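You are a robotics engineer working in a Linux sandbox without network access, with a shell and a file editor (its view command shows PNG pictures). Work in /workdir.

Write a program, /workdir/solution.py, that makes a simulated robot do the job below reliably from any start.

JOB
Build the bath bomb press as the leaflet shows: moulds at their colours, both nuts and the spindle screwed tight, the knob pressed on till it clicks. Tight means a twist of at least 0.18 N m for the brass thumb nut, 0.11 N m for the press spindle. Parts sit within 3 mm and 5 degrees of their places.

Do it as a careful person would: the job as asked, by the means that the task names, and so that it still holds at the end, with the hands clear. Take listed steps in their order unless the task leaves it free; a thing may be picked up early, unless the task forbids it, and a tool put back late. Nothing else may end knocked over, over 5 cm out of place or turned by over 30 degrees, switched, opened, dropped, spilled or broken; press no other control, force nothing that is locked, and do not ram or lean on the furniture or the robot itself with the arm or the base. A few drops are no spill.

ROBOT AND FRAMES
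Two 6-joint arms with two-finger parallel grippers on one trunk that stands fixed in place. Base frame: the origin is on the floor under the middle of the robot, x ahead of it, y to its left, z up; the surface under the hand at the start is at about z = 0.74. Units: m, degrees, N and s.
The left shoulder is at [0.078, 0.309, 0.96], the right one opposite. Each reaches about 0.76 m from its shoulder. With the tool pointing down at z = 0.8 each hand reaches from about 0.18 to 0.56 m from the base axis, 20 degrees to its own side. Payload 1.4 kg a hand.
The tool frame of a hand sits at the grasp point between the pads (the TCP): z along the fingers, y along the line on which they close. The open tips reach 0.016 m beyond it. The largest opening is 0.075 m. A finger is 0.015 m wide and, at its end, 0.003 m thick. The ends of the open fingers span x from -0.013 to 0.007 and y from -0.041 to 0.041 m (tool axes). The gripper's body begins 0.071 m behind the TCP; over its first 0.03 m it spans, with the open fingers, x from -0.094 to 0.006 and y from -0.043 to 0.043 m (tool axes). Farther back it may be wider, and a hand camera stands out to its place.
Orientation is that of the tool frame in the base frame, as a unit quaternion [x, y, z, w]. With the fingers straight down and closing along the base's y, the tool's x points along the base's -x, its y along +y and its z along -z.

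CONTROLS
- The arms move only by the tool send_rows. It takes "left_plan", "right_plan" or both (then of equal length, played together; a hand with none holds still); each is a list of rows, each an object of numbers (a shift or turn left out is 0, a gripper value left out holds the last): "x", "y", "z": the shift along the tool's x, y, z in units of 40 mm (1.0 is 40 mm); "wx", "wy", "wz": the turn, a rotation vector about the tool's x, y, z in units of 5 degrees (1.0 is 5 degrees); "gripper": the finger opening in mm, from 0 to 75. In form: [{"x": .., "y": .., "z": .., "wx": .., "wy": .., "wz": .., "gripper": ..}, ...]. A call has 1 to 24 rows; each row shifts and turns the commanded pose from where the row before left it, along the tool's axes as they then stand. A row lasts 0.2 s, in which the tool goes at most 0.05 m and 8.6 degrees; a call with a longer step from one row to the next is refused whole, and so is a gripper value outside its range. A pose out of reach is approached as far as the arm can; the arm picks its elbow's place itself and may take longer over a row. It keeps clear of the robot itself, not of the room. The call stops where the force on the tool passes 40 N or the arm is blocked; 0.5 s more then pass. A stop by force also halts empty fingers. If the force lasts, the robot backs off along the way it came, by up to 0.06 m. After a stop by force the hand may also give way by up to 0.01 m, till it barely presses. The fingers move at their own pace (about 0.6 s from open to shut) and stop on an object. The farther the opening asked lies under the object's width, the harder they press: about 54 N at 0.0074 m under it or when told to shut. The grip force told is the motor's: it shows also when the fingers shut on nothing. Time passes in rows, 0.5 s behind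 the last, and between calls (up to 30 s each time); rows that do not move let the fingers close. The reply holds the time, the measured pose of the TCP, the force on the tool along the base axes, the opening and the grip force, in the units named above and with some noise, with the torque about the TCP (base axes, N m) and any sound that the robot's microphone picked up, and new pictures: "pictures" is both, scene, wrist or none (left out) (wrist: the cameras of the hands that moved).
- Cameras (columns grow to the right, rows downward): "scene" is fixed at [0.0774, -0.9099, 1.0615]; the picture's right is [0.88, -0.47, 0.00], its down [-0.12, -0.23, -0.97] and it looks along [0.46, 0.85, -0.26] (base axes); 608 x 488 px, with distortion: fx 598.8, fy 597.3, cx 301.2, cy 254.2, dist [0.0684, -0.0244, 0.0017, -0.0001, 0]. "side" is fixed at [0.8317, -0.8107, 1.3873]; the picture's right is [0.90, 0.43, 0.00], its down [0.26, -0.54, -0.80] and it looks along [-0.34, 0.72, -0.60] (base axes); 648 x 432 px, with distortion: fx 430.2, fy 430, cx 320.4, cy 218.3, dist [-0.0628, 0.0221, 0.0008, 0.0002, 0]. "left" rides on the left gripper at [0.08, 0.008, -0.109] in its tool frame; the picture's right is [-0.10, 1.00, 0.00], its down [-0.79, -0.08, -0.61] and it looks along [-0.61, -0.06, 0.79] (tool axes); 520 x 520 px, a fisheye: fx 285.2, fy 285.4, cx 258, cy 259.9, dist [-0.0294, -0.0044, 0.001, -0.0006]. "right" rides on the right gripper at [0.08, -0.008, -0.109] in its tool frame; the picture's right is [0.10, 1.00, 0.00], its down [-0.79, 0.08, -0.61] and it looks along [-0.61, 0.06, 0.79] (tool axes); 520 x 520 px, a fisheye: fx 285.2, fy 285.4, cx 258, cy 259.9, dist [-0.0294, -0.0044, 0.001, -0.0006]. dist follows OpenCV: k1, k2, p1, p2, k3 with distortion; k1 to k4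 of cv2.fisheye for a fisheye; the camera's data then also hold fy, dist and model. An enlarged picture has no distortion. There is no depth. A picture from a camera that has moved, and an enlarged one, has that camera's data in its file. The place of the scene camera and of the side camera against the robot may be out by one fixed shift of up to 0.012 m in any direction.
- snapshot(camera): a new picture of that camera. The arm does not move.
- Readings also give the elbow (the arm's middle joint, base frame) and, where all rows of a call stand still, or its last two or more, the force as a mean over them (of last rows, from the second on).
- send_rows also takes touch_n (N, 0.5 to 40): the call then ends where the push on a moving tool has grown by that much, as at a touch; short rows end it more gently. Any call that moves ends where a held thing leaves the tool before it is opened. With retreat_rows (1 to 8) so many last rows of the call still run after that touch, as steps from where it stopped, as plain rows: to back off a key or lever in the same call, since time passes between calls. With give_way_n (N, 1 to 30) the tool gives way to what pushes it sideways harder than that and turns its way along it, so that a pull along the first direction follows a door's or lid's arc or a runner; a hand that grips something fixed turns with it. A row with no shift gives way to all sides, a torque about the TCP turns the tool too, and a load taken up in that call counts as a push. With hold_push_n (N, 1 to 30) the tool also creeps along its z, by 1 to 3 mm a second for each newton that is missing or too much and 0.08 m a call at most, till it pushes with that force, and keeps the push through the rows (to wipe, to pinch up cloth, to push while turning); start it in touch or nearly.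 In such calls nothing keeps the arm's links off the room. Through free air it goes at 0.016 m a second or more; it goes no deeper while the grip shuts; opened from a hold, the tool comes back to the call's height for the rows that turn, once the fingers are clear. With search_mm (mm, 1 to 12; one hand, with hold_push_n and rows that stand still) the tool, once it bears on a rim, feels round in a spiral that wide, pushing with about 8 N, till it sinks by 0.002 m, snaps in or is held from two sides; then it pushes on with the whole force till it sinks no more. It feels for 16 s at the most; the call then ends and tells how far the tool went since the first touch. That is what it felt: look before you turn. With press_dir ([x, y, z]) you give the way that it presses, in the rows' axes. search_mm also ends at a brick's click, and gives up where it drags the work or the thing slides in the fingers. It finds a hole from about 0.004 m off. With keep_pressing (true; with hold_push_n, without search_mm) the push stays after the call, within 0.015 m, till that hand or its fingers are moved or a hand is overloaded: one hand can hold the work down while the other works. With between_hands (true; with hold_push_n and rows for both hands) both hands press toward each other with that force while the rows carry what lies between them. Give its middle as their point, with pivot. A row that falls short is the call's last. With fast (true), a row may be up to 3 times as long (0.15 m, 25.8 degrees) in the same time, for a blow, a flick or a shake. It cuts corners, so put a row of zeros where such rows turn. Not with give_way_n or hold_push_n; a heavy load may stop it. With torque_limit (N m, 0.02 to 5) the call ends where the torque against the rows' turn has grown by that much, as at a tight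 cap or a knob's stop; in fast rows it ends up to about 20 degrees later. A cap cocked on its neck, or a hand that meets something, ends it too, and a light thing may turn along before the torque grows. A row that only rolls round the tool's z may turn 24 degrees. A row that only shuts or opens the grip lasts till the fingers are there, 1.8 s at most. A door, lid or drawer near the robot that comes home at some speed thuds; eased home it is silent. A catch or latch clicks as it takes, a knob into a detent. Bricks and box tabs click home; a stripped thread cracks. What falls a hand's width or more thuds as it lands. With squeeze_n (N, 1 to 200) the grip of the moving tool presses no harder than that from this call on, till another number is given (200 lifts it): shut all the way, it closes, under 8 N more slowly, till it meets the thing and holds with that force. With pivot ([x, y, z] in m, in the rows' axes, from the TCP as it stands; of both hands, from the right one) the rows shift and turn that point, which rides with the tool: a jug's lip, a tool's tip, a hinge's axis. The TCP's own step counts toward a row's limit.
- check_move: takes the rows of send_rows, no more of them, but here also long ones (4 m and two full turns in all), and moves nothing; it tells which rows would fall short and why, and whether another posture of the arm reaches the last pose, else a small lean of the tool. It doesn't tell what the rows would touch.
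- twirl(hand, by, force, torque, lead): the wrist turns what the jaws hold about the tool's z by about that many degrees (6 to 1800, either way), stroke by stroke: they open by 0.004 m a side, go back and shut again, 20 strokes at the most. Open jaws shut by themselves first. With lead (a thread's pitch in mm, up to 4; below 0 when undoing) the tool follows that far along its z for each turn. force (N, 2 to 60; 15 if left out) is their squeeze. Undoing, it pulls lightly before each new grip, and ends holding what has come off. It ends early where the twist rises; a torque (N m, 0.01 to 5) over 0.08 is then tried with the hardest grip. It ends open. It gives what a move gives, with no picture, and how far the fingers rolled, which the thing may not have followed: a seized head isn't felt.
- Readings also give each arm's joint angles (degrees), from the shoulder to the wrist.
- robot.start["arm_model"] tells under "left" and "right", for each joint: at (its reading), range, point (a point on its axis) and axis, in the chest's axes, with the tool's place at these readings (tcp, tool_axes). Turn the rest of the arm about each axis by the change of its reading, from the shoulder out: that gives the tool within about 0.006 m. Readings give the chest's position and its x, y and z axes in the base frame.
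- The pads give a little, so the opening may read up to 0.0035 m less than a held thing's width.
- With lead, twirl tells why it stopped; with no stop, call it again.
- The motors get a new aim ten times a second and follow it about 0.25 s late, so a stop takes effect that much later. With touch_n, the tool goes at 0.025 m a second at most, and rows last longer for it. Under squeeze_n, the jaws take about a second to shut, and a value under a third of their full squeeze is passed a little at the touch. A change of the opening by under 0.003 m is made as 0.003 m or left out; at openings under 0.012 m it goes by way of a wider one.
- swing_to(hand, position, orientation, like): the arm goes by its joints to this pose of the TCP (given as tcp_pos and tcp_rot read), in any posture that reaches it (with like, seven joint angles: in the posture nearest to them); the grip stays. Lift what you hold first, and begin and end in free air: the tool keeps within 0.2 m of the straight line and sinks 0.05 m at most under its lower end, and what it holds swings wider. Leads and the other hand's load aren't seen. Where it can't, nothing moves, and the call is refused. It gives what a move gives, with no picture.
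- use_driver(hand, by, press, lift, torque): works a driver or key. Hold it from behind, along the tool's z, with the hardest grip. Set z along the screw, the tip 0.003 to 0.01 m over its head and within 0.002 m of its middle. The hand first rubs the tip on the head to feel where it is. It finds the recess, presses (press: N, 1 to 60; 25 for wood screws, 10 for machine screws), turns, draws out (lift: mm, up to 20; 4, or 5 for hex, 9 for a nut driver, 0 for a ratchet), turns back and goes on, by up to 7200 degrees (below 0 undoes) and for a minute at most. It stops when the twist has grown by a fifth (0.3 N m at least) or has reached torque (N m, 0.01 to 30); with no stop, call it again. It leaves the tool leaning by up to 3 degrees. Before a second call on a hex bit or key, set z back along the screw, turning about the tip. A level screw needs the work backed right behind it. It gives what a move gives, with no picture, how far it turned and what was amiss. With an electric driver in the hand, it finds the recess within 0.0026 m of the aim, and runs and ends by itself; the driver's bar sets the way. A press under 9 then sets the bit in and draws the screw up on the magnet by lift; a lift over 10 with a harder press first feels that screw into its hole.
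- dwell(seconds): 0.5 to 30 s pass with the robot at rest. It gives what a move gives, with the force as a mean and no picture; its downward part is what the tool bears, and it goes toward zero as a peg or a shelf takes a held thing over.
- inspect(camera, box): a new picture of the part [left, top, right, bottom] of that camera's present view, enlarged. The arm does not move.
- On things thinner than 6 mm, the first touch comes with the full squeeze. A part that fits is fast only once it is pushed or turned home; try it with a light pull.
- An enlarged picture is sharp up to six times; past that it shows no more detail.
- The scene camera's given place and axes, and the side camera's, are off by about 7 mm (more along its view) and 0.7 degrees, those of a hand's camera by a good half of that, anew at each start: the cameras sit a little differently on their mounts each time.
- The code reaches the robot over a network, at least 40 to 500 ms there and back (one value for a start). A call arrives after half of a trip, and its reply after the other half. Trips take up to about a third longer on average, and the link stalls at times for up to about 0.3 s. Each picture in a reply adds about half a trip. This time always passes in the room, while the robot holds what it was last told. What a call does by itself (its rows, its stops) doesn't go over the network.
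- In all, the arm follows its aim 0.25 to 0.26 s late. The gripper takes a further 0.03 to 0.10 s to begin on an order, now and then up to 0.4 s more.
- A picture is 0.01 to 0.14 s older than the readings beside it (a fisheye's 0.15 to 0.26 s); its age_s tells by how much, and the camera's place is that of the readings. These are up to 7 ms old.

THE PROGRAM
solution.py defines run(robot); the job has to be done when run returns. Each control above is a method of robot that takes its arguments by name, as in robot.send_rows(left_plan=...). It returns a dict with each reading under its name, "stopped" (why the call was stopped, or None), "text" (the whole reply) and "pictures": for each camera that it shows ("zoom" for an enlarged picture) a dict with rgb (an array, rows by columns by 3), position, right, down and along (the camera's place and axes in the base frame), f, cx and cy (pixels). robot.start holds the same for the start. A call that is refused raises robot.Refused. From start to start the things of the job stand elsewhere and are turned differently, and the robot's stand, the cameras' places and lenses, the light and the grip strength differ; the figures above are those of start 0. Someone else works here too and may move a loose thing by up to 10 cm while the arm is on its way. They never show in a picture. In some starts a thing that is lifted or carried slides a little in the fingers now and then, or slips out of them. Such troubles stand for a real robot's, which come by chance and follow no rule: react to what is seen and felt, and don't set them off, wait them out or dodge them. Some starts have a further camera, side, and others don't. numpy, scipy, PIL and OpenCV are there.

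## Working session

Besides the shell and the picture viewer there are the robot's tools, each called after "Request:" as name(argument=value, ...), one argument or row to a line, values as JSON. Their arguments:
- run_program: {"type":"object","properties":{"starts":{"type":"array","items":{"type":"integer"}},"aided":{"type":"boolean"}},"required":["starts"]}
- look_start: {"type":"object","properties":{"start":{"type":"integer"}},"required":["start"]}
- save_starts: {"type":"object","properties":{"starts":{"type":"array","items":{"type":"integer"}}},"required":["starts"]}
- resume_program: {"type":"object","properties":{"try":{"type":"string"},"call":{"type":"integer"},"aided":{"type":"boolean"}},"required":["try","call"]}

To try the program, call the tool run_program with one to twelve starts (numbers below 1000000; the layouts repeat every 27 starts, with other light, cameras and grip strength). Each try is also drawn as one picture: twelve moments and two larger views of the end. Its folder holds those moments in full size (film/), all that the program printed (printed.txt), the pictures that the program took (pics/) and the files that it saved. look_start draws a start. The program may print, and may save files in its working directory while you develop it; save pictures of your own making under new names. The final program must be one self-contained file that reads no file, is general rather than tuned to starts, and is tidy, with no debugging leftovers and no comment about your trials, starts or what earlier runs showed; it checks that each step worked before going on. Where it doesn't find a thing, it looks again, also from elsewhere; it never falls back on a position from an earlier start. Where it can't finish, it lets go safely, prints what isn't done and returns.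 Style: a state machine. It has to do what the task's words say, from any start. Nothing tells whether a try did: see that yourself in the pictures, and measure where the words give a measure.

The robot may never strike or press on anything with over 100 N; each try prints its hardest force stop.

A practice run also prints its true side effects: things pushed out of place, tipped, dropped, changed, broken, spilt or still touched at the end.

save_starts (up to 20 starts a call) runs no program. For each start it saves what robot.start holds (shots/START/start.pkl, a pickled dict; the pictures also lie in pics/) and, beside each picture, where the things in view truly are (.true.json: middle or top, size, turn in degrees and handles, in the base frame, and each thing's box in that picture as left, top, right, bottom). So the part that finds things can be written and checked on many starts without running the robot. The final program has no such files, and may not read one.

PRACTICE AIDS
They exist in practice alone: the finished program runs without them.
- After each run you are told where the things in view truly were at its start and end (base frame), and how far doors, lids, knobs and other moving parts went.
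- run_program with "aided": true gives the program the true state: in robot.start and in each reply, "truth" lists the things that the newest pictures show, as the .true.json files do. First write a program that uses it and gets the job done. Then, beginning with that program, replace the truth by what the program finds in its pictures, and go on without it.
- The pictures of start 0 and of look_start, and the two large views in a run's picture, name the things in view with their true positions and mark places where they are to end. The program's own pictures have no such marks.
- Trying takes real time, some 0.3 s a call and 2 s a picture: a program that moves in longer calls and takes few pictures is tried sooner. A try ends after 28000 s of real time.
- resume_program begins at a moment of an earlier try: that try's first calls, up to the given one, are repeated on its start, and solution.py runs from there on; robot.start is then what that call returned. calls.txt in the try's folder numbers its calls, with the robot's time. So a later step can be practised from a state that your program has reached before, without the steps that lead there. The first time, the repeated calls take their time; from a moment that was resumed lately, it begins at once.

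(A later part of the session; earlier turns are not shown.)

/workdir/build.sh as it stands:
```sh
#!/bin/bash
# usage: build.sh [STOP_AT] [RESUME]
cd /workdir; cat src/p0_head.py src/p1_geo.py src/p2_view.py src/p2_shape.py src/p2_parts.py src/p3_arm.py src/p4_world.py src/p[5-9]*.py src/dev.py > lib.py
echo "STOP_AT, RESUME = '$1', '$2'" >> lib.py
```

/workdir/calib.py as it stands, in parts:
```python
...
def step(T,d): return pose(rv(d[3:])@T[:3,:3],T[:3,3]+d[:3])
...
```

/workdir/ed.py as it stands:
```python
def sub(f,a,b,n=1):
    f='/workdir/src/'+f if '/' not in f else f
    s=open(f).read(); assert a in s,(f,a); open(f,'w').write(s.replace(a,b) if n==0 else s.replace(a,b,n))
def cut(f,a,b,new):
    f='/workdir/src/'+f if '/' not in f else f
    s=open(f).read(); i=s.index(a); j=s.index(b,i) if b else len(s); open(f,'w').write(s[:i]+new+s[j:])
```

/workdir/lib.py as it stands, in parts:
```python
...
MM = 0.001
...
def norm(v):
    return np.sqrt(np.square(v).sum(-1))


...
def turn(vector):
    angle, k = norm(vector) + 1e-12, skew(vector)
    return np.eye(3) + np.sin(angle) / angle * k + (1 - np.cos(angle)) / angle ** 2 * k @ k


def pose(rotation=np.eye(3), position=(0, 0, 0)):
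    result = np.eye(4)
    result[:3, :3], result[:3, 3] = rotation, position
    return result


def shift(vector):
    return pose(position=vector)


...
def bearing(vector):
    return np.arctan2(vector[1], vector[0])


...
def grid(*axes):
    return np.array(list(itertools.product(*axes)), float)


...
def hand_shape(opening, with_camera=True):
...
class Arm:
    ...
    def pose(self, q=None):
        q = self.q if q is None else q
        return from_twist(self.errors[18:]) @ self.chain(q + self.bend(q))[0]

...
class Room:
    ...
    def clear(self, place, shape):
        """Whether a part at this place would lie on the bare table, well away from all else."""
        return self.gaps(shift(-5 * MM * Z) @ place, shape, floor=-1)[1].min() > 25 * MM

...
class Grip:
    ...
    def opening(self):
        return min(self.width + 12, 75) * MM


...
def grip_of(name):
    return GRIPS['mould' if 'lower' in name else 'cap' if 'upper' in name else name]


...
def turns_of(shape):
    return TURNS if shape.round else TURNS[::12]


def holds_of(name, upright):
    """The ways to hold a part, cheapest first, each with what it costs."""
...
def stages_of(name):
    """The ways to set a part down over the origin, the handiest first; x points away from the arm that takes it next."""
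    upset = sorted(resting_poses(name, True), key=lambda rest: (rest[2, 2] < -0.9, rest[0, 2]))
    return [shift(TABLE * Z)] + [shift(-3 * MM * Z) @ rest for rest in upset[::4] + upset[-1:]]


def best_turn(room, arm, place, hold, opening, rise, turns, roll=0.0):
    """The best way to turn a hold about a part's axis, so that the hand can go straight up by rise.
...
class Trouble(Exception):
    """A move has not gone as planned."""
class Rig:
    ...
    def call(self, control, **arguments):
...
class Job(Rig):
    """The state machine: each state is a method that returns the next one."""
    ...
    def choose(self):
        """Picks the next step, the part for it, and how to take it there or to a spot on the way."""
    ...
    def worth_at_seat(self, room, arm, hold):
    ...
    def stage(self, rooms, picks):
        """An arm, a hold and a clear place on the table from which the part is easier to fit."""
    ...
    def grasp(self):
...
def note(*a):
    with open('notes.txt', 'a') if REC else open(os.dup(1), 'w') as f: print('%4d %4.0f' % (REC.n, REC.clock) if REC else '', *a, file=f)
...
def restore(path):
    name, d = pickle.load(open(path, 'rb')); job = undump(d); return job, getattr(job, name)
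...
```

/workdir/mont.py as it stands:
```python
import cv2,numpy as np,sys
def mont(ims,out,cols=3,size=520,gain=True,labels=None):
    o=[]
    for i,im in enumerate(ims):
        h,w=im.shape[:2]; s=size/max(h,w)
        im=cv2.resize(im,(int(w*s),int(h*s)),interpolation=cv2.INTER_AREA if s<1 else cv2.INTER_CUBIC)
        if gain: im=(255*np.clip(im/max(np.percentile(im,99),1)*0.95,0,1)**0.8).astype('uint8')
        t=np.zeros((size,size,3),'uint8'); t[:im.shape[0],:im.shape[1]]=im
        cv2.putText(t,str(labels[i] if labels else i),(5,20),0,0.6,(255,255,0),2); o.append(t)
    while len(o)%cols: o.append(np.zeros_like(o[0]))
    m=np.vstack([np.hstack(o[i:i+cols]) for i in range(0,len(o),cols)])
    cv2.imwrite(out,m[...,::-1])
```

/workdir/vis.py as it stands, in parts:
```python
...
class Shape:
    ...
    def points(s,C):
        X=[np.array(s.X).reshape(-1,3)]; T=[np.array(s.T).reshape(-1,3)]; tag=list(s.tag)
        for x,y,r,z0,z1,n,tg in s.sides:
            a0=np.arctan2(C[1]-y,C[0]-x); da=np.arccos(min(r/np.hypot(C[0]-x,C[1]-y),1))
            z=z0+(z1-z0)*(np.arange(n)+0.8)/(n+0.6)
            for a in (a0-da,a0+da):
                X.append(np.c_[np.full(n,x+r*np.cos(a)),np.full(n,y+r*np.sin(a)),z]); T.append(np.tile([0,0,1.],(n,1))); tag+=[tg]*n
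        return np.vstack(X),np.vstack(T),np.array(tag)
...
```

```bash
cd /workdir; cat src/p6_rig.py src/dev.py
```

```text
# ---------------------------------------------------------------- moving and looking

SLIP = spread((2, 0.3, 3), (1, 5, 1))
NUDGE = spread((4, 4, 0.3), (0.3, 0.3, 2))


class Trouble(Exception):
    """A move has not gone as planned."""


class Rig:
    """The robot, and what it has learnt of itself and of the things."""

    def __init__(self, robot):
        self.robot, self.world = robot, World(robot.start)
        self.left, self.right = self.arms = self.world.arms
        self.watched = {}

    def call(self, control, **arguments):
        try:
            reply = getattr(self.robot, control)(**arguments)
        except self.robot.Refused as refusal:
            raise Trouble(str(refusal)) from refusal
        for arm in self.arms:
            if arm.side + '_tcp_pos' in reply:
                arm.read(reply)
        return reply

    def send(self, plans, **options):
        """Sends rows for one or both arms; gives why they were stopped, if they were."""
        for first in range(0, max(map(len, plans.values())), 24):
            rows = {arm.side + '_plan': plan[first:first + 24] for arm, plan in plans.items()}
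            stopped = self.call('send_rows', **rows, **options)['stopped']
            if stopped:
                note('  stopped:', stopped)  # dev
                for arm in plans:
                    arm.relax()
                return stopped

    def glide(self, ways, pace, opening=None, free=True, **options):
        """Takes arms through joint angles, starting and ending gently, at up to pace metres a row.

        Where an arm ends in free air, its next move is reckoned from where it has got to.
        """
        length = max(arm.spaced([arm.goal, *way], np.zeros(1))[1] for arm, way in ways.items())
        for count in itertools.count(1):
            speeds = np.minimum(np.minimum(np.arange(count) + 1, count - np.arange(count)) / min(1 + pace / (12 * MM), 2 if options.get("fast") else 5), 1)
            if speeds.sum() * pace >= length:
                break
        shares = speeds.cumsum() / speeds.sum()
        first = [] if opening is None else [{'gripper': opening / MM}]
        plans = {arm: first + arm.rows(arm.spaced([arm.goal, *way], shares)[0]) + [{}] for arm, way in ways.items()}
        stopped = self.send(plans, **options)
        if stopped and not ('torque_limit' in options and 'torque' in stopped):
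            raise Trouble(stopped)
        for arm in ways if free else ():
            arm.goal = arm.q
        return stopped

    def joints(self, arm, tool, near=None):
        q = arm.solve(tool, arm.q if near is None else near)
        q = arm.solve(tool) if q is None else q
        if q is None:
            raise Trouble('a pose is out of reach')
        return q

    def travel(self, arm, tool, opening=None):
        """Takes a hand to a pose, over whatever is in the way."""
        way = route(Room(self.world, arm), arm, self.joints(arm, tool), max(arm.opening, opening or 0))
        self.glide({arm: way}, 42 * MM, opening)

    def line(self, arm, tool):
        """The joints that take the tool straight to a pose."""
        start, way = arm.pose(arm.goal), [arm.goal]
        move = to_twist(inverse(start) @ tool)
        for share in np.linspace(0, 1, 2 + int(norm(move[:3]) / (10 * MM)))[1:]:
            way.append(self.joints(arm, start @ from_twist(share * move), way[-1]))
        return way[1:]

    def slide(self, arm, tool, pace=10 * MM, free=True):
        self.glide({arm: self.line(arm, tool)}, pace, free=free)

    def grip(self, arms, opening, squeeze=200):
        self.send({arm: [{'gripper': opening / MM}] for arm in arms}, squeeze_n=squeeze)

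    def look(self, arm):
        view = View(self.call('snapshot', camera=arm.side)['pictures'][arm.side])
        slack = {each.held: SLIP for each in self.arms if each.held}
        self.world.absorb(view, arm, self.watched | slack)
        shown(self, view)  # dev
        return view

    def take(self, arm, part, grip):
        """Shuts the fingers on a part, which they centre and square up."""
        self.grip([arm], 0)
        note('  took', part.name, round(arm.opening / MM, 1))  # dev
        if abs(arm.opening / MM - grip.width + 1) > 6:
            raise Trouble(f'the fingers missed the {part.name}')
        arm.held = part
        self.world.hand_over(part, arm)
        self.world.loosen(part, spread((0.5, 3, 0.5), (3, 1, 0 if part.shape.round else 3)))
        points = grip.height * MM * Z + np.outer([-15 * MM, 15 * MM], Z if part.shape.round else Y)
        across = np.tile(part.local[1, :3], (2, 1))
        slope = np.hstack([across, np.cross(points, across)]) / (0.15 * MM)
        self.world.learn(part, arm, part.local, slope.T @ slope, -slope.T @ carry(part.local, points)[:, 1] / (0.15 * MM))

    def let_go(self, arm, onto):
        """Opens the fingers and draws them off the part."""
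        part, arm.held = arm.held, None
        self.world.hand_over(part, onto)
        self.world.loosen(part, spread((1, 1, 2), (1.5, 1.5, 0.5)))
        self.grip([arm], min(arm.opening + 12 * MM, 75 * MM))
        self.slide(arm, backed(arm.pose(), 32 * MM), 14 * MM)


import pickle, os, time, sys, traceback
np.set_printoptions(precision=2, suppress=True, linewidth=200)
class Rec:
    def __init__(s, robot):
        s.r = robot; s.start = robot.start; s.Refused = robot.Refused; s.f = open('log.pkl', 'wb'); s.put(('start', {}, robot.start)); s.n = 0; s.clock = 0
    def put(s, x): pickle.dump(x, s.f); s.f.flush()
    def __getattr__(s, n):
        def f(**k):
            r = getattr(s.r, n)(**k); s.put((n, k, r)); s.n += 1; s.clock = r.get('clock', s.clock); return r
        return f
REC = None
def note(*a):
    with open('notes.txt', 'a') if REC else open(os.dup(1), 'w') as f: print('%4d %4.0f' % (REC.n, REC.clock) if REC else '', *a, file=f)
def shown(rig, v):
    W = rig.world; sc = 1.5
    note('    look', v.arm.side[0], ' '.join('%s:%.2f' % (t.name[:1] + t.name[-11:-8] if ' m' in t.name else t.name[:5], t.fit.merit()) for t in W.things if t.fit and (t.fit.merit() < 0.5 and t.fit.count > 40 and 'tray' not in t.name or t in rig.watched or t is v.arm.held)))
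    if not REC: return
    im = cv2.resize(v.rgb, None, fx=sc, fy=sc, interpolation=cv2.INTER_CUBIC); im = (255 * np.clip(im / np.percentile(im, 99), 0, 1) ** 0.8).astype('uint8'); cam = v.arm.camera.pose()
    for t in W.things:
        T = inverse(cam) @ t.pose(); e = visible(v, t.shape, T, v.screens + W.screens(cam, t))[0]
        for u in v.project(carry(T, e[:, :3])): cv2.circle(im, tuple(int(x) for x in ((u + 0.5) * sc - 0.5) * 16), 12, (0, 255, 0) if t.fit and t.fit.merit() > 0.4 else (255, 0, 0), -1, cv2.LINE_AA, 4)
    os.makedirs('ov', exist_ok=True); cv2.imwrite('ov/%04d.jpg' % REC.n, im[..., ::-1])
class Un(pickle.Unpickler):
    def find_class(s, m, n): return globals()[n] if n in globals() and not m.startswith(('numpy', 'scipy')) else super().find_class(m, n)
class Pk(pickle.Pickler):
    def reducer_override(s, o):
        if isinstance(o, type) and globals().get(o.__name__) is o and not o.__module__.startswith(('numpy', 'scipy')): return eval, (repr(o.__name__),)
        return NotImplemented
def dump(x):
    seen_ = {}
    def go(o):
        if id(o) in seen_: return seen_[id(o)]
        if isinstance(o, Shape): return ('@shape', next((k for k in SHAPES if SHAPES[k] is o), None))
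        if isinstance(o, (list, tuple)): return type(o)(go(e) for e in o)
        if isinstance(o, dict): return ['@dict'] + [(go(k), go(v)) for k, v in o.items()]
        if globals().get(type(o).__name__) is type(o) and hasattr(o, '__dict__'):
            d = seen_[id(o)] = {'@': type(o).__name__}
            d.update({k: go(v) for k, v in o.__dict__.items() if k != 'robot'}); return d
        return o
    return go(x)
def undump(x):
    seen_ = {}
    def go(o):
        if isinstance(o, tuple) and len(o) == 2 and isinstance(o[0], str) and o[0] == '@shape': return SHAPES.get(o[1])
        if isinstance(o, list) and o and isinstance(o[0], str) and o[0] == '@dict': return {go(k): go(v) for k, v in o[1:]}
        if isinstance(o, (list, tuple)): return type(o)(go(e) for e in o)
        if isinstance(o, dict):
            if id(o) not in seen_:
                r = seen_[id(o)] = object.__new__(globals()[o['@']]); r.__dict__.update({k: go(v) for k, v in o.items() if k != '@'})
            return seen_[id(o)]
        return o
    return go(x)
def checkpoint(job, state):
    note('==', state.__name__, job.step.name if job.step else '', job.arm.side if job.arm else '')
    if REC:
        os.makedirs('st', exist_ok=True); pickle.dump((state.__name__, dump(job)), open('st/%04d.pkl' % REC.n, 'wb'))
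def restore(path):
    name, d = pickle.load(open(path, 'rb')); job = undump(d); return job, getattr(job, name)
def run(robot):
    global REC
    REC = Rec(robot)
    if RESUME:
        job, state = restore(RESUME); job.robot = REC; [setattr(a.hand,'shape',hand_shape(a.opening)) for a in job.arms]; REC.n = int(RESUME[-8:-4])
    else:
        job = Job(REC); state = job.survey
    try:
        while state:
            checkpoint(job, state)
            state = state()
    except Exception:
        note(traceback.format_exc()); print(traceback.format_exc()[-300:])
SKIP = ()
def skipped(step): return any(s in step.name for s in SKIP)
```

```bash
cd /workdir; cat src/p7_job.py
```

```text
# ---------------------------------------------------------------- the job

WORK_PLACE = np.array([0.30, 0.0, TABLE + 19 * MM])
# Where the hands look from: x, y, z, heading and tilt.
LOOKOUTS = {'left': [(0.36, 0.22, 0.96, -40, 15), (0.42, 0.12, 0.95, -30, 15), (0.44, 0.08, 0.94, -75, 8),
                     (0.48, 0.19, 0.94, 0, 15), (0.49, 0.33, 0.94, 0, 15), (0.49, 0.31, 0.93, 45, 12)],
            'right': [(0.42, -0.13, 0.95, 10, 15), (0.44, -0.22, 0.94, 60, 5), (0.48, -0.34, 0.94, 0, 15),
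                      (0.46, -0.50, 0.94, -10, 15), (0.49, -0.46, 0.93, -50, 12), (0.55, -0.46, 0.93, 0, 25)]}
REST = {'left': (0.29, 0.42, 0.97, 0, 0), 'right': (0.29, -0.42, 0.97, 0, 0)}


def lookout(x, y, z, heading, tilt):
    return pose(aimed(heading * DEG, tilt * DEG), (x, y, z))


@dataclass
class Step:
    """A part to fit: its seat on the base, the heights at which it meets a rim, and the step it centres on."""
    name: str
    y: float
    z: float
    rims: tuple
    play: float = 1.0
    on: 'Step' = None
    torque: float = 0.0
    short: float = 0.0
    part: Body = None
    staged: int = 0


def leaflet():
    lowers = [Step(colour + ' lower mould', y, -5, (0,)) for colour, y in POCKETS.items()][::-1]
    sleeves = [Step('sleeve', lower.y, 0, (25,), on=lower) for lower in lowers]
    uppers = [Step(sleeve.on.name.replace('lower', 'upper'), sleeve.y, 26.2, (52,), on=sleeve) for sleeve in sleeves]
    tubes = [Step('tube', y, 0, (120, 97), 0.8) for y in (-POST, POST)]
    plate, bar = Step('plate', 0, 63, (120, 97), 0.8, short=5), Step('bar', 0, 96.2, (120,), 0.8)
    nuts = [Step('nut', y, 110.2, (120,), 0.8, torque=0.18) for y in (-POST, POST)]
    spindle = Step('spindle', 0, 75.2, (110.2,), on=bar, torque=0.11)
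    return [*lowers, *sleeves, *uppers, *tubes, plate, bar, *nuts, spindle, Step('knob', 0, 126.2, (136.2,), 0.8, spindle)]


class Job(Rig):
    """The state machine: each state is a method that returns the next one."""

    def __init__(self, robot):
        super().__init__(robot)
        self.steps, self.base = leaflet(), None
        self.step = self.part = self.arm = self.hold = self.spot = self.spin = None
        self.eyes = []

    def missing(self):
        names = [step.name for step in self.steps] + ['cream tray', 'blue tray', 'black tray']
        for thing in self.world.things:
            if thing.name in names:
                names.remove(thing.name)
        return names

    def find(self, views):
        for late in (False, True):
            self.world.find([name for name in self.missing() if (name == 'spindle') == late], views)

    def survey(self):
        self.base = self.world.add('base', shift((0.47, -0.08, WORK_PLACE[2])), np.diag(spread((15, 45, 0.1), (0.05, 0.05, 4)) ** 2))
        views = []
        for places in zip(*(LOOKOUTS[arm.side] for arm in self.arms)):
            self.glide({arm: [self.joints(arm, lookout(*place))] for arm, place in zip(self.arms, places)}, 42 * MM)
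            views.append(self.look(self.right))
            if len(views) == 1 and not seen(self.base):
                self.base.nudge(np.append(np.zeros(3), np.pi * Z))
                views = [self.look(self.right)]
            views.append(self.look(self.left))
        self.find(views)
        note('missing', self.missing())  # dev
        return self.bring_base

    def other(self, arm):
        return self.right if arm is self.left else self.left

    def park(self, arm):
        if norm((arm.pose() - lookout(*REST[arm.side]))[:3, 3]) > 20 * MM:
            self.travel(arm, lookout(*REST[arm.side]))

    def bring_base(self):
        """Both hands lift the base by its posts and set it down where both can work on it."""
        grip, start = GRIPS['base'], self.base.pose()
        flipped = start[1, 1] < 0
        goal = pose(turn(np.pi * flipped * Z), WORK_PLACE)
        self.watched, holds = {self.base: NUDGE}, {}
        for arm, side in zip(self.arms, (1, -1)):
            post = shift(side * (-1 if flipped else 1) * POST * MM * Y)
            room, choices = Room(self.world, arm), []
            for tilt, heading in itertools.product(range(0, 31, 10), range(-90, 31, 15)):
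                hold = post @ pose(turn(np.pi * flipped * Z)) @ grip.hold(side * heading * DEG, tilt * DEG)
                worth = min(best_turn(room, arm, place, hold, 40 * MM, 45 * MM, TURNS[:1])[0] for place in (start, goal))
                choices.append((worth - 0.02 * tilt - 0.004 * abs(heading), tilt, heading, hold))
            best = max(choices, key=lambda choice: choice[0])
            note('  post', arm.side, best[:3])  # dev
            holds[arm] = best[3]
            self.travel(arm, backed(self.base.pose() @ holds[arm], 60 * MM), 40 * MM)
            self.look(arm)
        for _ in range(2):
            self.glide({arm: self.line(arm, self.base.pose() @ holds[arm]) for arm in self.arms}, 12 * MM)
            for arm in self.arms:
                self.look(arm)
        self.grip(self.arms, 0)
        note('  posts', [arm.opening for arm in self.arms])  # dev
        start = self.base.pose()
        holds = {arm: inverse(start) @ arm.pose() for arm in self.arms}
        near = pose(goal[:3, :3], (goal[0, 3], start[1, 3], goal[2, 3]))
        for place in shift(35 * MM * Z) @ start, shift(35 * MM * Z) @ near, shift(35 * MM * Z) @ goal, goal:
            self.glide({arm: self.line(arm, place @ holds[arm]) for arm in self.arms}, 15 * MM, free=False)
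        self.base.local = goal
        self.world.loosen(self.base, spread((5, 5, 0.3), (0.1, 0.1, 2)))
        self.grip(self.arms, 40 * MM)
        self.glide({arm: self.line(arm, backed(arm.pose(), 70 * MM)) for arm in self.arms}, 18 * MM)
        for arm in self.arms:
            self.look(arm)
        note('  base', self.base.local[:3, 3] / MM, bearing(self.base.local[:, 0]) / DEG)  # dev
        return self.choose

    def seat(self, step, height=None):
        """Where a step's part is to sit, or to hover with its foot at a height over the base."""
        place = np.array([0, step.y, step.z if height is None else height]) * MM
        if step.on:
            below = step.on.part.local
            place[:2] = (below[:3, 3] + below[:3, 2] * (step.rims[0] * MM - below[2, 3]) / below[2, 2])[:2]
        return self.base.pose() @ shift(place)

    def choose(self):
        """Picks the next step, the part for it, and how to take it there or to a spot on the way."""
        self.step = step = next((step for step in self.steps if not step.part and not skipped(step)), None)
        if step is None or step.name == STOP_AT:
            return None
        parts = [thing for thing in self.world.things if thing.name == step.name and thing.parent is None]
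        if not parts:
            raise Trouble(f'no {step.name} is in sight')
        self.part = part = min(parts, key=lambda part: norm((part.pose() - self.seat(step))[:3, 3]))
        grip, upright = grip_of(step.name), part.pose()[2, 2] > 0.9
        rooms = {arm: Room(self.world, arm, [part, *self.arms]) for arm in self.arms}
        picks, best = [], -np.inf
        for (cost, hold), arm in itertools.product(holds_of(step.name, upright), self.arms):
            if 1.5 - cost > best:
                worth, spin = best_turn(rooms[arm], arm, part.pose(), hold, grip.opening(), grip.lift * MM, turns_of(part.shape))
                if worth > 0.2:
                    picks.append((min(worth, 1.5) - cost, arm, spin @ hold))
                    there = self.worth_at_seat(rooms[arm], arm, hold)
                    note('   ', arm.side, round(cost, 2), round(worth, 2), round(there, 2))  # dev
                    if there > 0.6 and min(worth, there, 1.5) - cost > best:
                        best, self.arm, self.hold = min(worth, there, 1.5) - cost, arm, spin @ hold
        if not picks:
            raise Trouble(f'the {step.name} is out of reach')
        picks.sort(key=lambda pick: -pick[0])
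        self.spot = None
        if best == -np.inf or not part.shape.round and not step.staged:
            step.staged += 1
            if step.staged > 4:
                raise Trouble(f'the {part.name} cannot be brought to its place')
            self.arm, self.hold, self.spot = self.stage(rooms, picks)
        return self.grasp

    def worth_at_seat(self, room, arm, hold):
        step, grip = self.step, grip_of(self.step.name)
        place, rise = self.seat(step, step.z + step.short), (step.rims[0] - step.z + 15) * MM
        if step.name != 'nut':
            return best_turn(room, arm, place, hold, grip.opening(), rise, turns_of(self.part.shape))[0]
        if hold[2, 2] > -0.999:
            return -1
        outward = bearing(place[:3, :3].T @ (place[:3, 3] - arm.points[0]))
        return min(best_turn(room, arm, place, hold, grip.opening(), rise, [pose(turn((outward + angle * DEG) * Z))])[0]
                   for angle in (-90, 0, 90))

    def stage(self, rooms, picks):
        """An arm, a hold and a clear place on the table from which the part is easier to fit."""
        part, seat = self.part, self.seat(self.step)[:3, 3]
        taker = min(self.arms, key=lambda arm: norm(seat - arm.points[0]))
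        for rest in stages_of(part.name):
            for _, arm, hold in picks[::1 + len(picks) // 12]:
                spots = grid(np.arange(0.26, 0.52, 0.02), np.arange(-0.44, 0.45, 0.02), [0])
                strain = np.max([abs(norm((spots - each.points[0])[:, :2]) - 0.36) for each in (taker, arm)], 0)
                places = (shift(spot) @ pose(turn(part.shape.round * bearing(spot - taker.points[0]) * Z)) @ rest
                          for spot in spots[np.argsort(strain + 0.15 * norm(spots - seat * (1, 1, 0)))])
                for place in itertools.islice((place for place in places if rooms[arm].clear(place, part.shape)), 0, 12, 3):
                    for lifted in (shift(drop * MM * Z) @ place for drop in (0, 4, 8, 12)):
                        if best_turn(rooms[arm], arm, lifted, hold, grip_of(part.name).opening(), 30 * MM, turns_of(part.shape))[0] > 0.5:
                            return arm, hold, lifted
        raise Trouble(f'there is nowhere to set down the {part.name}')

    def grasp(self):
        arm, part, grip = self.arm, self.part, grip_of(self.part.name)
        self.watched = {part: NUDGE}
        self.park(self.other(arm))
        self.travel(arm, backed(part.pose() @ self.hold, 60 * MM), grip.opening())
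        for distance in 25, 0, 0, 0:
            self.look(arm)
            if not seen(part):
                raise Trouble(f'the {part.name} is not where it was')
            miss = to_twist(inverse(part.pose() @ self.hold) @ arm.pose()) / spread(1, 1)
            note('  at grasp', miss)  # dev
            if (abs(miss[:3]) < (2, 2, 1.5)).all():
                break
            self.slide(arm, backed(part.pose() @ self.hold, distance * MM))
        self.take(arm, part, grip)
        self.watched = {}
        self.slide(arm, shift(grip.lift * MM * Z) @ arm.pose())
        self.look(arm)
        note('  in hand', to_twist(part.local @ self.hold) / spread(1, 1))  # dev
        return self.bring if self.spot is None else self.set_down

    def turned(self, place, rise, roll=0.0):
        """The best turn about its axis for putting the held part at a place."""
        arm, part = self.arm, self.part
        worth, spin = best_turn(Room(self.world, arm), arm, place, inverse(part.local), arm.opening + 12 * MM, rise, turns_of(part.shape), roll)
        if spin is None:
            raise Trouble(f'there is no room to put down the {part.name}')
        return spin

    def set_down(self):
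        arm, part = self.arm, self.part
        place = self.spot @ self.turned(self.spot, 30 * MM)
        self.travel(arm, shift(25 * MM * Z) @ place @ inverse(part.local))
        self.look(arm)
        self.slide(arm, shift(5 * MM * Z) @ place @ inverse(part.local))
        self.slide(arm, shift(-2 * MM * Z) @ place @ inverse(part.local), 3 * MM, free=False)
        note('  set down', to_twist(inverse(place) @ part.pose()) / spread(1, 1))  # dev
        self.let_go(arm, None)
        self.look(arm)
        return self.choose

    def tool(self, height, aside=np.zeros(6)):
        """The tool's pose with the held part over its seat, its foot at a height over the base."""
        return self.seat(self.step, height) @ from_twist(aside) @ self.spin @ inverse(self.part.local)

    def off(self, height=0):
        """The held part's twist from that place."""
        return to_twist(inverse(self.seat(self.step, height)) @ self.part.pose() @ inverse(self.spin))

    def watch(self):
        for arm in self.eyes:
            self.look(arm)

    def bring(self):
        """Holds the part over its seat; the other hand looks on where the part hides it."""
        arm, step = self.arm, self.step
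        self.spin = self.turned(self.seat(step, step.z + step.short), (step.rims[0] - step.z + 15) * MM, -100 * DEG if step.torque else 0)
        self.watched, self.eyes = {self.base: NUDGE}, [arm]
        self.travel(arm, self.tool(step.rims[0] + 15))
        self.look(arm)
        if not self.part.shape.round:
            helper = self.other(arm)
            end = min((carry(self.part.pose(), np.array([0, y, 0]) * MM) for y in (-POST, POST)), key=lambda end: norm(end - helper.points[0]))
            self.travel(helper, vantage(self.world, helper, end))
            self.look(helper)
            self.eyes.append(helper)
        return self.enter

    def align(self, height, play, aside=np.zeros(6)):
        """Nudges the hovering part till its holes or its foot lie true over the seat."""
        reach = 0 if self.part.shape.round else POST * MM
        for attempt in range(6):
            miss = self.off(height) - aside
            note('    align', miss / spread(1, 1))  # dev
            if norm([abs(miss[0]) + reach * abs(miss[5]), miss[1]]) < play * MM and abs(miss[2]) < 1.5 * MM:
                break
            kept = miss * (0, 0, 0, 1, reach == 0, reach == 0) * (attempt > 0 and norm(miss[3:5]) < 1 * DEG)
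            self.slide(self.arm, self.tool(height, aside + kept), 6 * MM)

    def enter(self):
        arm, part, step = self.arm, self.part, self.step
        for rim in step.rims:
            play = step.play if rim == step.rims[-1] else 1.2
            for attempt in range(8):
                self.align(rim + 3, 2 * play)
                self.watch()
                self.align(rim + 3, play)
                depth = max(rim - 5, step.z - 1)
                self.slide(arm, self.tool(depth, self.off() * (0, 0, 0, 1, 1, part.shape.round)), 3 * MM, free=False)
                note('  felt', self.off(rim) / spread(1, 1))  # dev
                self.watch()
                note('  entered', self.off(rim) / spread(1, 1))  # dev
                if self.off(rim)[2] < -2.5 * MM or (step.torque or step.name == 'knob') and rim == step.rims[-1]:
                    break
                self.slide(arm, self.tool(rim + 3))
            else:
                raise Trouble(f'the {part.name} does not go in')
        return self.screw if step.torque else self.press if step.name == 'knob' else self.lower

    def lower(self):
        self.slide(self.arm, self.tool(self.step.z + self.step.short - 1), 8 * MM, free=False)
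        self.watch()
        note('  seated', self.off(self.step.z) / spread(1, 1))  # dev
        return self.release

    def wound(self, roll, height):
        """The tool's pose upright on a screwed part, turned clockwise by roll from facing outward."""
        place = self.seat(self.step, height)
        outward = bearing(place[:3, :3].T @ (place[:3, 3] - self.arm.points[0]))
        return place @ grip_of(self.step.name).hold(outward - roll * DEG, 0)

    def wind(self, rolls, heights, pace, **options):
        way = [self.arm.q]
        for roll, height in zip(rolls, heights):
            way.append(self.joints(self.arm, self.wound(roll, height), way[-1]))
        return self.glide({self.arm: way[1:]}, pace, **options)

    def screw(self):
        arm, part, step, grip = self.arm, self.part, self.step, grip_of(self.step.name)
        rolls = np.linspace(-100, 100, 21) - self.joints(arm, self.wound(0, step.z))[5] / DEG
        if arm.held and part.local[2, 2] > -0.99:
            self.let_go(arm, self.base)
            self.look(arm)
            self.travel(arm, backed(self.wound(rolls[0], self.off()[2] / MM), 25 * MM), grip.opening())
            self.slide(arm, self.wound(rolls[0], self.off()[2] / MM))
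        for stroke in range(25):
            self.look(arm)
            height = self.off()[2] / MM
            note('  stroke', stroke, self.off(step.z) / spread(1, 1), to_twist(inverse(self.wound(rolls[0], height)) @ arm.pose()) / spread(1, 1))  # dev
            stopped = self.wind(rolls, height - 1 - np.linspace(0, 1, 21), 130 * MM, opening=0, squeeze_n=12, free=False, fast=True, torque_limit=0.15)
            note('   turned', stopped, arm.twist, arm.opening, arm.q[5] / DEG, (arm.aim - arm.q)[5] / DEG)  # dev
            if arm.held:
                arm.held = None
                self.world.hand_over(part, self.base)
            if stopped or abs(arm.twist) > 0.12:
                break
            part.local = shift(-0.7 * MM * Z) @ part.local
            self.world.loosen(part, spread((0.1, 0.1, 0.4), 0.1))
            self.wind(rolls[::-1], np.full(21, height - 0.7), 130 * MM, opening=grip.opening(), fast=True)
        return self.tighten

    def tighten(self):
        arm = self.arm
        self.grip([arm], 0)
        start = arm.pose()
        for angle in np.arange(2, 60, 2):
            self.slide(arm, start @ pose(turn(angle * DEG * Z)), free=False)
            note('   twist', angle, arm.twist, arm.q[5] / DEG, (arm.aim - arm.q)[5] / DEG)  # dev
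            if arm.twist > self.step.torque + 0.2:
                break
        self.slide(arm, arm.pose(), free=False)
        arm.held = self.part
        self.world.hand_over(self.part, arm)
        return self.release

    def press(self):
        arm = self.arm
        note('  before', self.off(self.step.z) / spread(1, 1))  # dev
        for push in (10, 18, 26):
            reply = self.call('send_rows', **{arm.side + '_plan': [{}] * 12}, hold_push_n=push)
            note('  pressed', push, reply['text'].split('chest axes')[1][50:], reply['stopped'], reply[arm.side + '_contact_force'])  # dev
            self.look(arm)
            note('  after', self.off(self.step.z) / spread(1, 1))  # dev
        arm.relax()
        return self.release

    def release(self):
        self.watched = {self.base: NUDGE, self.part: NUDGE}
        self.let_go(self.arm, self.base)
        self.watch()
        note('  left', self.off(self.step.z) / spread(1, 1))  # dev
        self.step.part = self.part
        return self.choose


def seen(thing):
    return thing.fit is not None and thing.fit.merit() > 0.45
```

View /workdir/start0/pics/000_side.png

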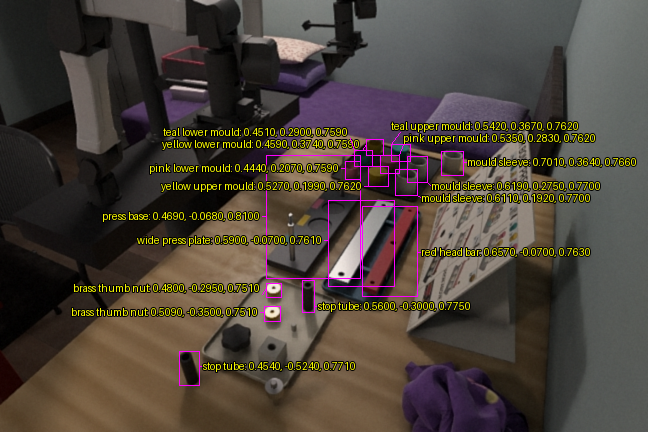

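```bash
cd /workdir; ls runs runs/015_start0 | head -60; tail -60 runs/015_start0/notes.txt; cat fake.py; cat ov.py; cat tools.py
```

```text
runs:
003_start0
004_start0
005_start0
005_start13
006_start0
006_start1
006_start2
006_start3
006_start4
007_start0
008_start0
009_start27
009_start28
009_start29
009_start32
009_start33
009_start36
009_start41
009_start43
009_start46
009_start49
009_start51
009_start52
010_start16
010_start2
010_start5
010_start6
011_start16
011_start5
012_start0
012_start16
012_start5
012_start6
013_start0
014_start0
015_start0

runs/015_start0:
calls.txt
film
film.png
log.pkl
notes.txt
ov
pics
printed.txt
solution.py
st
 300    0 == tighten nut right
 302  507    twist 2 0.09 -76.66460001132839 1.6122737285576838
 303  509    twist 4 0.15 -74.3233840102207 1.1956037394057542
 304  510    twist 6 0.13 -72.92976460123867 1.7178530818632323
 305  512    twist 8 0.16 -70.94480500989262 1.6402951022261019
 306  514    twist 10 0.2 -69.81667518732677 2.4113129078316002
 307  515    twist 12 0.29 -67.73772359771706 2.223470558280201
 308  516    twist 14 0.28 -65.95036036885752 2.3193957906370737
 309  518    twist 16 0.31 -64.148291434752 2.3930137722616496
 310  520    twist 18 0.29 -62.377664346124966 2.490692555615218
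 311  521    twist 20 0.2 -59.661732991711894 1.6359074763051227
 312  523    twist 22 0.2 -57.70939814493758 1.5377814073553588
 313  524    twist 24 0.2 -56.22357064990221 1.8994476820019937
 314  526    twist 26 0.21 -54.771080949673454 2.2879593864033296
 315  527    twist 28 0.34 -53.46833306551055 2.8199431293053934
 316  529    twist 30 0.35 -51.60077713950925 2.7810713995993592
 317  530    twist 32 0.6 -50.45251442118024 3.4556673907733666
 318  532 == release nut right
 321  535     look r base:0.78 nut:0.87
 321  535   left [ -0.8    0.47  -1.19  -0.69   0.84 157.41]
 321  535 == choose nut right
 321  535     right 0.0 1.85 -1.0
 321  535     right 0.1 1.56 -1
 321  535     right 0.2 1.3 -1
 321  535     right 0.3 1.08 -1
 321  535     right 0.4 0.92 -1
 321  535     right 0.48 0.84 -1
 321  535 == grasp nut right
 321  535   route right 0.921 -0.0
 323  543     look r nut:0.73
 323  543   at grasp [  0.63  -0.51 -57.89   0.09   0.26  -0.14]
 325  546     look r nut:0.73
 325  546   at grasp [ -0.81  -0.03 -26.49   0.03   0.04   0.21]
 327  548     look r nut:0.71
 327  548   at grasp [ 0.11 -0.16  1.41  0.11 -0.21 -0.17]
 328  550   took nut 27.8
 330  552     look r nut:0.85 knob:0.49
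 330  552   in hand [-0.23  0.01 -1.64  0.01  0.17  0.2 ]
 330  552 == set_down nut right
 330  552   route right 0.86 0.0
 332  557     look r bar:0.31 nut:0.86
 334  561   set down [-0.5   0.73 -1.91 -0.09 -0.08 -0.  ]
 337  564     look r plate:0.36 bar:0.31
 337  564 == choose nut right
 337  564     left 0.48 0.28 -1
 337  564     right 0.48 0.41 -1
 337  564 == grasp nut right
 337  564   route right 0.86 0.0
 339  571     look r base:0.43 nut:0.34
 339  571 Traceback (most recent call last):
  File "solution.py", line 1681, in run
    state = state()
  File "solution.py", line 1442, in grasp
    raise Trouble(f'the {part.name} is not where it was')
<run_path>.Trouble: the nut is not where it was

import lib
from lib import *
from tools import *
import sys,time
class Fake:
    class Refused(Exception): pass
    def __init__(s,J): s.J=J; s.rows=0; s.calls=0; s.C={a:a.chain(a.aim)[0] for a in J.arms}; s.q={a:a.aim for a in J.arms}; s.g={a:a.opening for a in J.arms}
    def reply(s):
        r={'stopped':None,'text':''}
        for a in s.J.arms:
            r[a.side+'_tcp_pos']=s.C[a][:3,3]; r[a.side+'_tcp_rot']=Rotation.from_matrix(s.C[a][:3,:3]).as_quat(); j=np.zeros(7); j[JOINTS]=np.degrees(s.q[a]); r[a.side+'_joint angles']=j; r[a.side+'_grip_width']=s.g[a]
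        return r
    def send_rows(s,**k):
        s.calls+=1; s.rows+=max(len(k.get(a.side+'_plan',[])) for a in s.J.arms)
        for a in s.J.arms:
            for row in k.get(a.side+'_plan',[]):
                t=np.array([row.get(x,0) for x in('x','y','z','wx','wy','wz')])*spread(40,5)
                assert norm(t[:3])<0.05 and norm(t[3:])<8.6*DEG,t
                s.C[a]=s.C[a]@from_twist(t); s.q[a]=a.joints_for(s.C[a],s.q[a],-0.2)[0]
                if 'gripper' in row: s.g[a]=row['gripper']*MM or (grip_of(s.J.part.name).width if s.J.part else 12)*MM
        return s.reply()
    def twirl(s,**k): return dict(s.reply(),text='tight',stopped='tight')
def look(J,arm,*a):
    J.robot.looks=getattr(J.robot,'looks',0)+1
    for t in J.world.things: t.fit=Fit(None,None,None,0.9,0.9,100,0)
Job.look=look
for st in sys.argv[2:]:
    J,_=restore('/tmp/J%s.pkl'%st); J.robot=Fake(J); Job.screw=Job.press=Job.lower; state=J.bring_base; t0=time.time(); out=[]
    if sys.argv[1]=='q':
        def nt(*a):
            if a[0]=='  route' and a[3]<-4: out.append('r%.0f'%a[3])
        lib.note=nt
    try:
        while state:
            lib.note('==',state.__name__,J.step and J.step.name)
            if state.__name__=='grasp': out.append('%s:%s%.0f%s'%(J.part.name[:1]+J.part.name[-11:-9] if ' m' in J.part.name else J.part.name[:3],J.arm.side[0],np.degrees(np.arccos(-J.hold[2,2].clip(-1,1))),'' if J.spot is None else '>'))
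            state=state()
    except Trouble as e: out.append('TROUBLE %s'%e)
    print(st,'cpu %.0f robot %.0fs looks %d'%(time.time()-t0,J.robot.rows*0.2+J.robot.calls*0.8,J.robot.looks),*out)
import sys,cv2,glob
from mont import mont
ims=[];lab=[]
for a in sys.argv[1:]:
    if '_' in a or ':' in a: run=a if '_' in a else a.replace(':','_start'); continue
    F=sorted(glob.glob(f'/workdir/runs/{run}/ov/*.jpg')); f=min(F,key=lambda f:abs(int(f[-8:-4])-int(a))); ims.append(cv2.imread(f)[...,::-1]); lab.append(run[9:]+':'+f[-8:-4])
n=len(ims); mont(ims,'/workdir/v/a.png',3 if n>4 or n==3 else 2,620 if n>4 or n==3 else 780,gain=False,labels=lab)
import pickle,glob,cv2,numpy as np
from mont import mont
def load(d):
    f=open(glob.glob(f'/workdir/runs/{d}/log.pkl')[0],'rb'); L=[]
    while True:
        try: x=pickle.load(f)
        except Exception: break
        if isinstance(x,list): return [e[:3] for e in x]
        L.append(x)
    return L
def shots(L,cams=('left','right')):
    out=[]; last={}
    for i,(n,k,r) in enumerate(L):
        last={**last,**r}; out+=[(i,c,last) for c in r.get('pictures',{}) if c in cams]
    return out
def overlay(W,v,things=None,sc=1.5):
    import lib
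    im=cv2.resize(v.rgb,None,fx=sc,fy=sc,interpolation=cv2.INTER_CUBIC); im=(255*np.clip(im/np.percentile(im,99),0,1)**0.8).astype('uint8'); cam=v.arm.camera.pose()
    for t in things or W.things+[v.arm.hand]:
        Z=lib.inverse(cam)@t.pose(); h=t is v.arm.hand
        e=lib.visible(v,t.shape,Z,[] if h else v.screens+W.screens(cam,t),h)[0]
        col=(0,255,0) if t.fit and t.fit.merit()>0.4 else (255,0,0)
        for u in v.project(lib.carry(Z,e[:,:3])): cv2.circle(im,tuple(int(x) for x in ((u+0.5)*sc-0.5)*16),12,col,-1,cv2.LINE_AA,4)
    return im
np.set_printoptions(precision=2,suppress=True,linewidth=190)
KIND={'press base':'base','mould sleeve':'sleeve','stop tube':'tube','brass thumb nut':'nut','wide press plate':'plate','red head bar':'bar'}
def truth_poses(start):
    from truth import things
    from lib import turn,pose,Z,DEG
    O=[]
    for t in things(start%27):
        k=KIND.get(t['name'],t['name']); R=turn(Z*(t['yaw']+90)*DEG) if k in('base','plate','bar') else np.eye(3)
        p=np.array([*t['centre'][:2],t['foot_top_z'][0]])
        if k=='base': p+=R@[0.0055,0,0.019]
        O.append((k,pose(R,p)))
    return sorted(O,key=lambda o:o[0]!='base')
def replay_truth(d,extra=()):
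    """views with camera poses in the true frame"""
    import lib
    L=load(d); W=lib.World(L[0][2]); V=[]
    for k,T in truth_poses(int(d.split('start')[1])):
        W.things.append(W.enrol(lib.Body(k,lib.SHAPES[k],None,T),lib.spread((0.4,0.4,0.15),(0.05,0.05,0.3 if k in('base','plate','bar') else 0))))
    last=L[0][2]
    for i,(n,k,r) in enumerate(L):
        if 'left_tcp_pos' in r: last=r
        for c,p in r.get('pictures',{}).items():
            side=k.get('camera') if c=='zoom' else c
            if side not in('left','right') or i==0: continue
            for a in W.arms: a.read(last)
            v=lib.View(p); a=W.arms[side=='right']; W.absorb(v,a,{}); v.eye=a.camera.pose(); v.i=i; v.fits=[(t,t.fit) for t in W.things if t.fit]; V.append(v)
    return W,V
def rays(v,uv):
    d=(np.asarray(uv,float)-v.centre)/v.focal
    if v.fisheye is None: return np.concatenate([d,np.ones_like(d[...,:1])],-1)
    r=np.linalg.norm(d,axis=-1,keepdims=True)+1e-9; t=r.copy()
    for _ in range(6): t=r/np.polyval([*v.fisheye[::-1],1],t*t)
    return np.concatenate([d/r*np.sin(t),np.cos(t)],-1)
def hit(v,uv,val,ax=2):
    d=rays(v,uv)@v.eye[:3,:3].T; o=v.eye[:3,3]; return o+d*((val-o[ax])/d[...,ax])[...,None]
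def ortho(v,x0,x1,y0,y1,z,res=0.0005):
    import lib
    g=np.stack(np.meshgrid(np.arange(x1,x0,-res),np.arange(y1,y0,-res),indexing='ij'),-1); P=np.dstack([g,np.full(g.shape[:2],z)])
    u=v.project(lib.carry(lib.inverse(v.eye),P)).astype('float32'); return cv2.remap(v.rgb,u[...,0],u[...,1],cv2.INTER_CUBIC)
```

```bash
cd /workdir; cat > e8.py <<'EOF'
from ed import *
cut('p7_job.py','    def stage(self, rooms, picks):','    def grasp(self):','''    def stage(self, rooms, picks):
        """An arm, a hold and a clear place on the table from which the part is easier to fit."""
        part, grip, seat = self.part, grip_of(self.part.name), self.seat(self.step)[:3, 3]
        turns = turns_of(part.shape)
        taker, last = next((arm, hold) for _, hold in holds_of(part.name, True)
                           for arm in sorted(self.arms, key=lambda arm: norm(seat - arm.points[0]))
                           if self.worth_at_seat(rooms[arm], arm, hold) > 0.6)
        for rest in stages_of(part.name):
            for _, arm, hold in picks[::1 + len(picks) // 12]:
                spots = grid(np.arange(0.26, 0.52, 0.02), np.arange(-0.44, 0.45, 0.02), [0])
                strain = np.max([abs(norm((spots - each.points[0])[:, :2]) - 0.36) for each in (taker, arm)], 0)
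                places = (shift(spot) @ pose(turn(part.shape.round * bearing(spot - taker.points[0]) * Z)) @ rest
                          for spot in spots[np.argsort(strain + 0.15 * norm(spots - seat * (1, 1, 0)))])
                places = (place for place in places if rooms[arm].clear(place, part.shape) and (
                    rest[2, 2] < 0.9 or best_turn(rooms[taker], taker, place, last, grip.opening(), grip.lift * MM, turns)[0] > 0.9))
                for place in itertools.islice(places, 0, 8, 2):
                    for lifted in (shift(drop * MM * Z) @ place for drop in (0, 4, 8, 12)):
                        if best_turn(rooms[arm], arm, lifted, hold, grip.opening(), 30 * MM, turns)[0] > 0.5:
                            note('  stage', arm.side, taker.side, lifted[:3, 3] / MM)  # dev
                            return arm, hold, lifted
        raise Trouble(f'there is nowhere to set down the {part.name}')

''')
EOF
python e8.py; ./build.sh; cat > t14.py <<'EOF'
from lib import *
import time
J,st=restore('/workdir/runs/015_start0/st/0321.pkl')
[setattr(a.hand,'shape',hand_shape(a.opening)) for a in J.arms]
for s in J.steps[:9]: s.part=s.part or 1
t=time.time(); J.choose(); print(time.time()-t, J.arm.side, J.spot)
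for t in J.world.things: print(t.name, t.pose()[:3,3]*1000, t.pose()[:3,2])
EOF
OMP_NUM_THREADS=1 python t14.py; ls runs/015_start0/st; tail -3 runs/015_start0/solution.py
```

```text
     right 0.0 1.85 -1.0
     right 0.1 1.56 -1
     right 0.2 1.3 -1
     right 0.3 1.08 -1
     right 0.4 0.92 -1
     right 0.48 0.84 -1
   stage right left [400.   0. 740.]
1.573307752609253 right [[ 0.75  0.66  0.    0.4 ]
 [-0.66  0.75  0.    0.  ]
 [ 0.    0.    1.    0.74]
 [ 0.    0.    0.    1.  ]]
base [296.46   3.66 758.96] [ 0. -0.  1.]
teal lower mould [449.32 283.08 743.59] [0.01 0.01 1.  ]
yellow lower mould [457.85 367.01 743.9 ] [ 0.01 -0.01  1.  ]
pink lower mould [440.21 199.09 743.74] [ 0.02 -0.    1.  ]
sleeve [607.96 181.39 744.49] [-0.01  0.    1.  ]
sleeve [618.13 266.48 744.06] [-0.01 -0.    1.  ]
sleeve [697.53 352.22 743.21] [-0.  0.  1.]
teal upper mould [541.65 358.59 743.55] [-0.01  0.01  1.  ]
yellow upper mould [524.   189.74 743.79] [-0.01  0.01  1.  ]
pink upper mould [533.08 274.2  743.66] [-0.01  0.01  1.  ]
tube [ 302.2  -132.73  758.92] [-0.01 -0.01  1.  ]
tube [292.11 140.39 760.35] [-0.   -0.01  1.  ]
plate [296.83   3.09 822.66] [-0.01 -0.    1.  ]
bar [296.75   4.07 855.24] [-0.02 -0.01  1.  ]
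nut [ 497.12 -359.07  744.11] [ 0.02 -0.01  1.  ]
nut [ 300.2  -133.3   867.38] [-0.01  0.01  1.  ]
cream tray [ 508.44 -379.23  740.  ] [-0.01  0.    1.  ]
blue tray [610.58 -79.98 740.69] [-0.01  0.    1.  ]
knob [ 469.23 -438.92  742.84] [ 0.02 -0.01  1.  ]
black tray [531.89 273.66 741.24] [-0.01 -0.    1.  ]
spindle [ 590.64 -511.94  739.42] [-0.04  0.01  1.  ]
0300.pkl
0318.pkl
0321.pkl
0330.pkl
0337.pkl
    if self.step.name=='spindle': self.call('inspect',camera=self.arm.side,box=[190,190,330,330])
    return r
Job.bring=bring
```

```bash
cd /workdir; diff <(cat lib.py) runs/015_start0/solution.py | tail -30; cat runs/015_start0/calls.txt | head -5; tail -25 runs/015_start0/calls.txt | cut -c1-150
```

```text
---
>         part, seat = self.part, self.seat(self.step)[:3, 3]
>         taker = min(self.arms, key=lambda arm: norm(seat - arm.points[0]))
1431,1433c1428
<                 places = (place for place in places if rooms[arm].clear(place, part.shape) and (
<                     rest[2, 2] < 0.9 or best_turn(rooms[taker], taker, place, last, grip.opening(), grip.lift * MM, turns)[0] > 0.9))
<                 for place in itertools.islice(places, 0, 8, 2):
---
>                 for place in itertools.islice((place for place in places if rooms[arm].clear(place, part.shape)), 0, 12, 3):
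1435,1436c1430
<                         if best_turn(rooms[arm], arm, lifted, hold, grip.opening(), 30 * MM, turns)[0] > 0.5:
<                             note('  stage', arm.side, taker.side, lifted[:3, 3] / MM)  # dev
---
>                         if best_turn(rooms[arm], arm, lifted, hold, grip_of(part.name).opening(), 30 * MM, turns_of(part.shape))[0] > 0.5:
1692c1686,1698
< STOP_AT, RESUME = '', ''
---
> STOP_AT, RESUME = '', '/workdir/runs/014_start0/st/0300.pkl'
> SKIP=('mould','sleeve')
> _t=Job.tighten
> def tighten(self):
>     for s,n in zip(self.steps,leaflet()): s.z,s.rims,s.play=n.z,n.rims,n.play
>     return _t(self)
> Job.tighten=tighten
> _b=Job.bring
> def bring(self):
>     r=_b(self)
>     if self.step.name=='spindle': self.call('inspect',camera=self.arm.side,box=[190,190,330,330])
>     return r
> Job.bring=bring
1 2.9 s send_rows
2 3.1 s snapshot
3 4.0 s snapshot
4 7.7 s send_rows
5 8.0 s snapshot
315 527.4 s send_rows
316 528.9 s send_rows
317 530.5 s send_rows
318 532.2 s send_rows
319 533.3 s send_rows
320 535.1 s send_rows
321 535.3 s snapshot
322 543.4 s send_rows
323 543.6 s snapshot
324 545.9 s send_rows
325 546.2 s snapshot
326 548.3 s send_rows
327 548.6 s snapshot
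328 550.1 s send_rows
329 551.7 s send_rows
330 551.9 s snapshot
331 557.0 s send_rows
332 557.2 s snapshot
333 559.4 s send_rows
334 561.0 s send_rows
335 562.1 s send_rows
336 563.9 s send_rows
337 564.1 s snapshot
338 571.3 s send_rows
339 571.5 s snapshot
```

```bash
cd /workdir; python - <<'EOF'
from ed import *
sub('p7_job.py','grip.lift * MM, turns)[0] > 0.9))','grip.lift * MM, turns)[0] > 1.5))')
EOF
./build.sh "" /workdir/runs/015_start0/st/0321.pkl; OMP_NUM_THREADS=1 python t14.py | grep stage; cp lib.py solution.py; cat >> solution.py <<'EOF'
SKIP=('mould','sleeve')
_b=Job.bring
def bring(self):
    r=_b(self)
    if self.step.name in('spindle','knob'): self.call('inspect',camera=self.arm.side,box=[170,170,350,350])
    return r
Job.bring=bring
_r=Job.release
def release(self):
    r=_r(self)
    if self.step.name in('spindle','knob'): self.call('inspect',camera=self.arm.side,box=[170,170,350,350])
    return r
Job.release=release
EOF
```

```text
   stage right left [400.   0. 740.]
```

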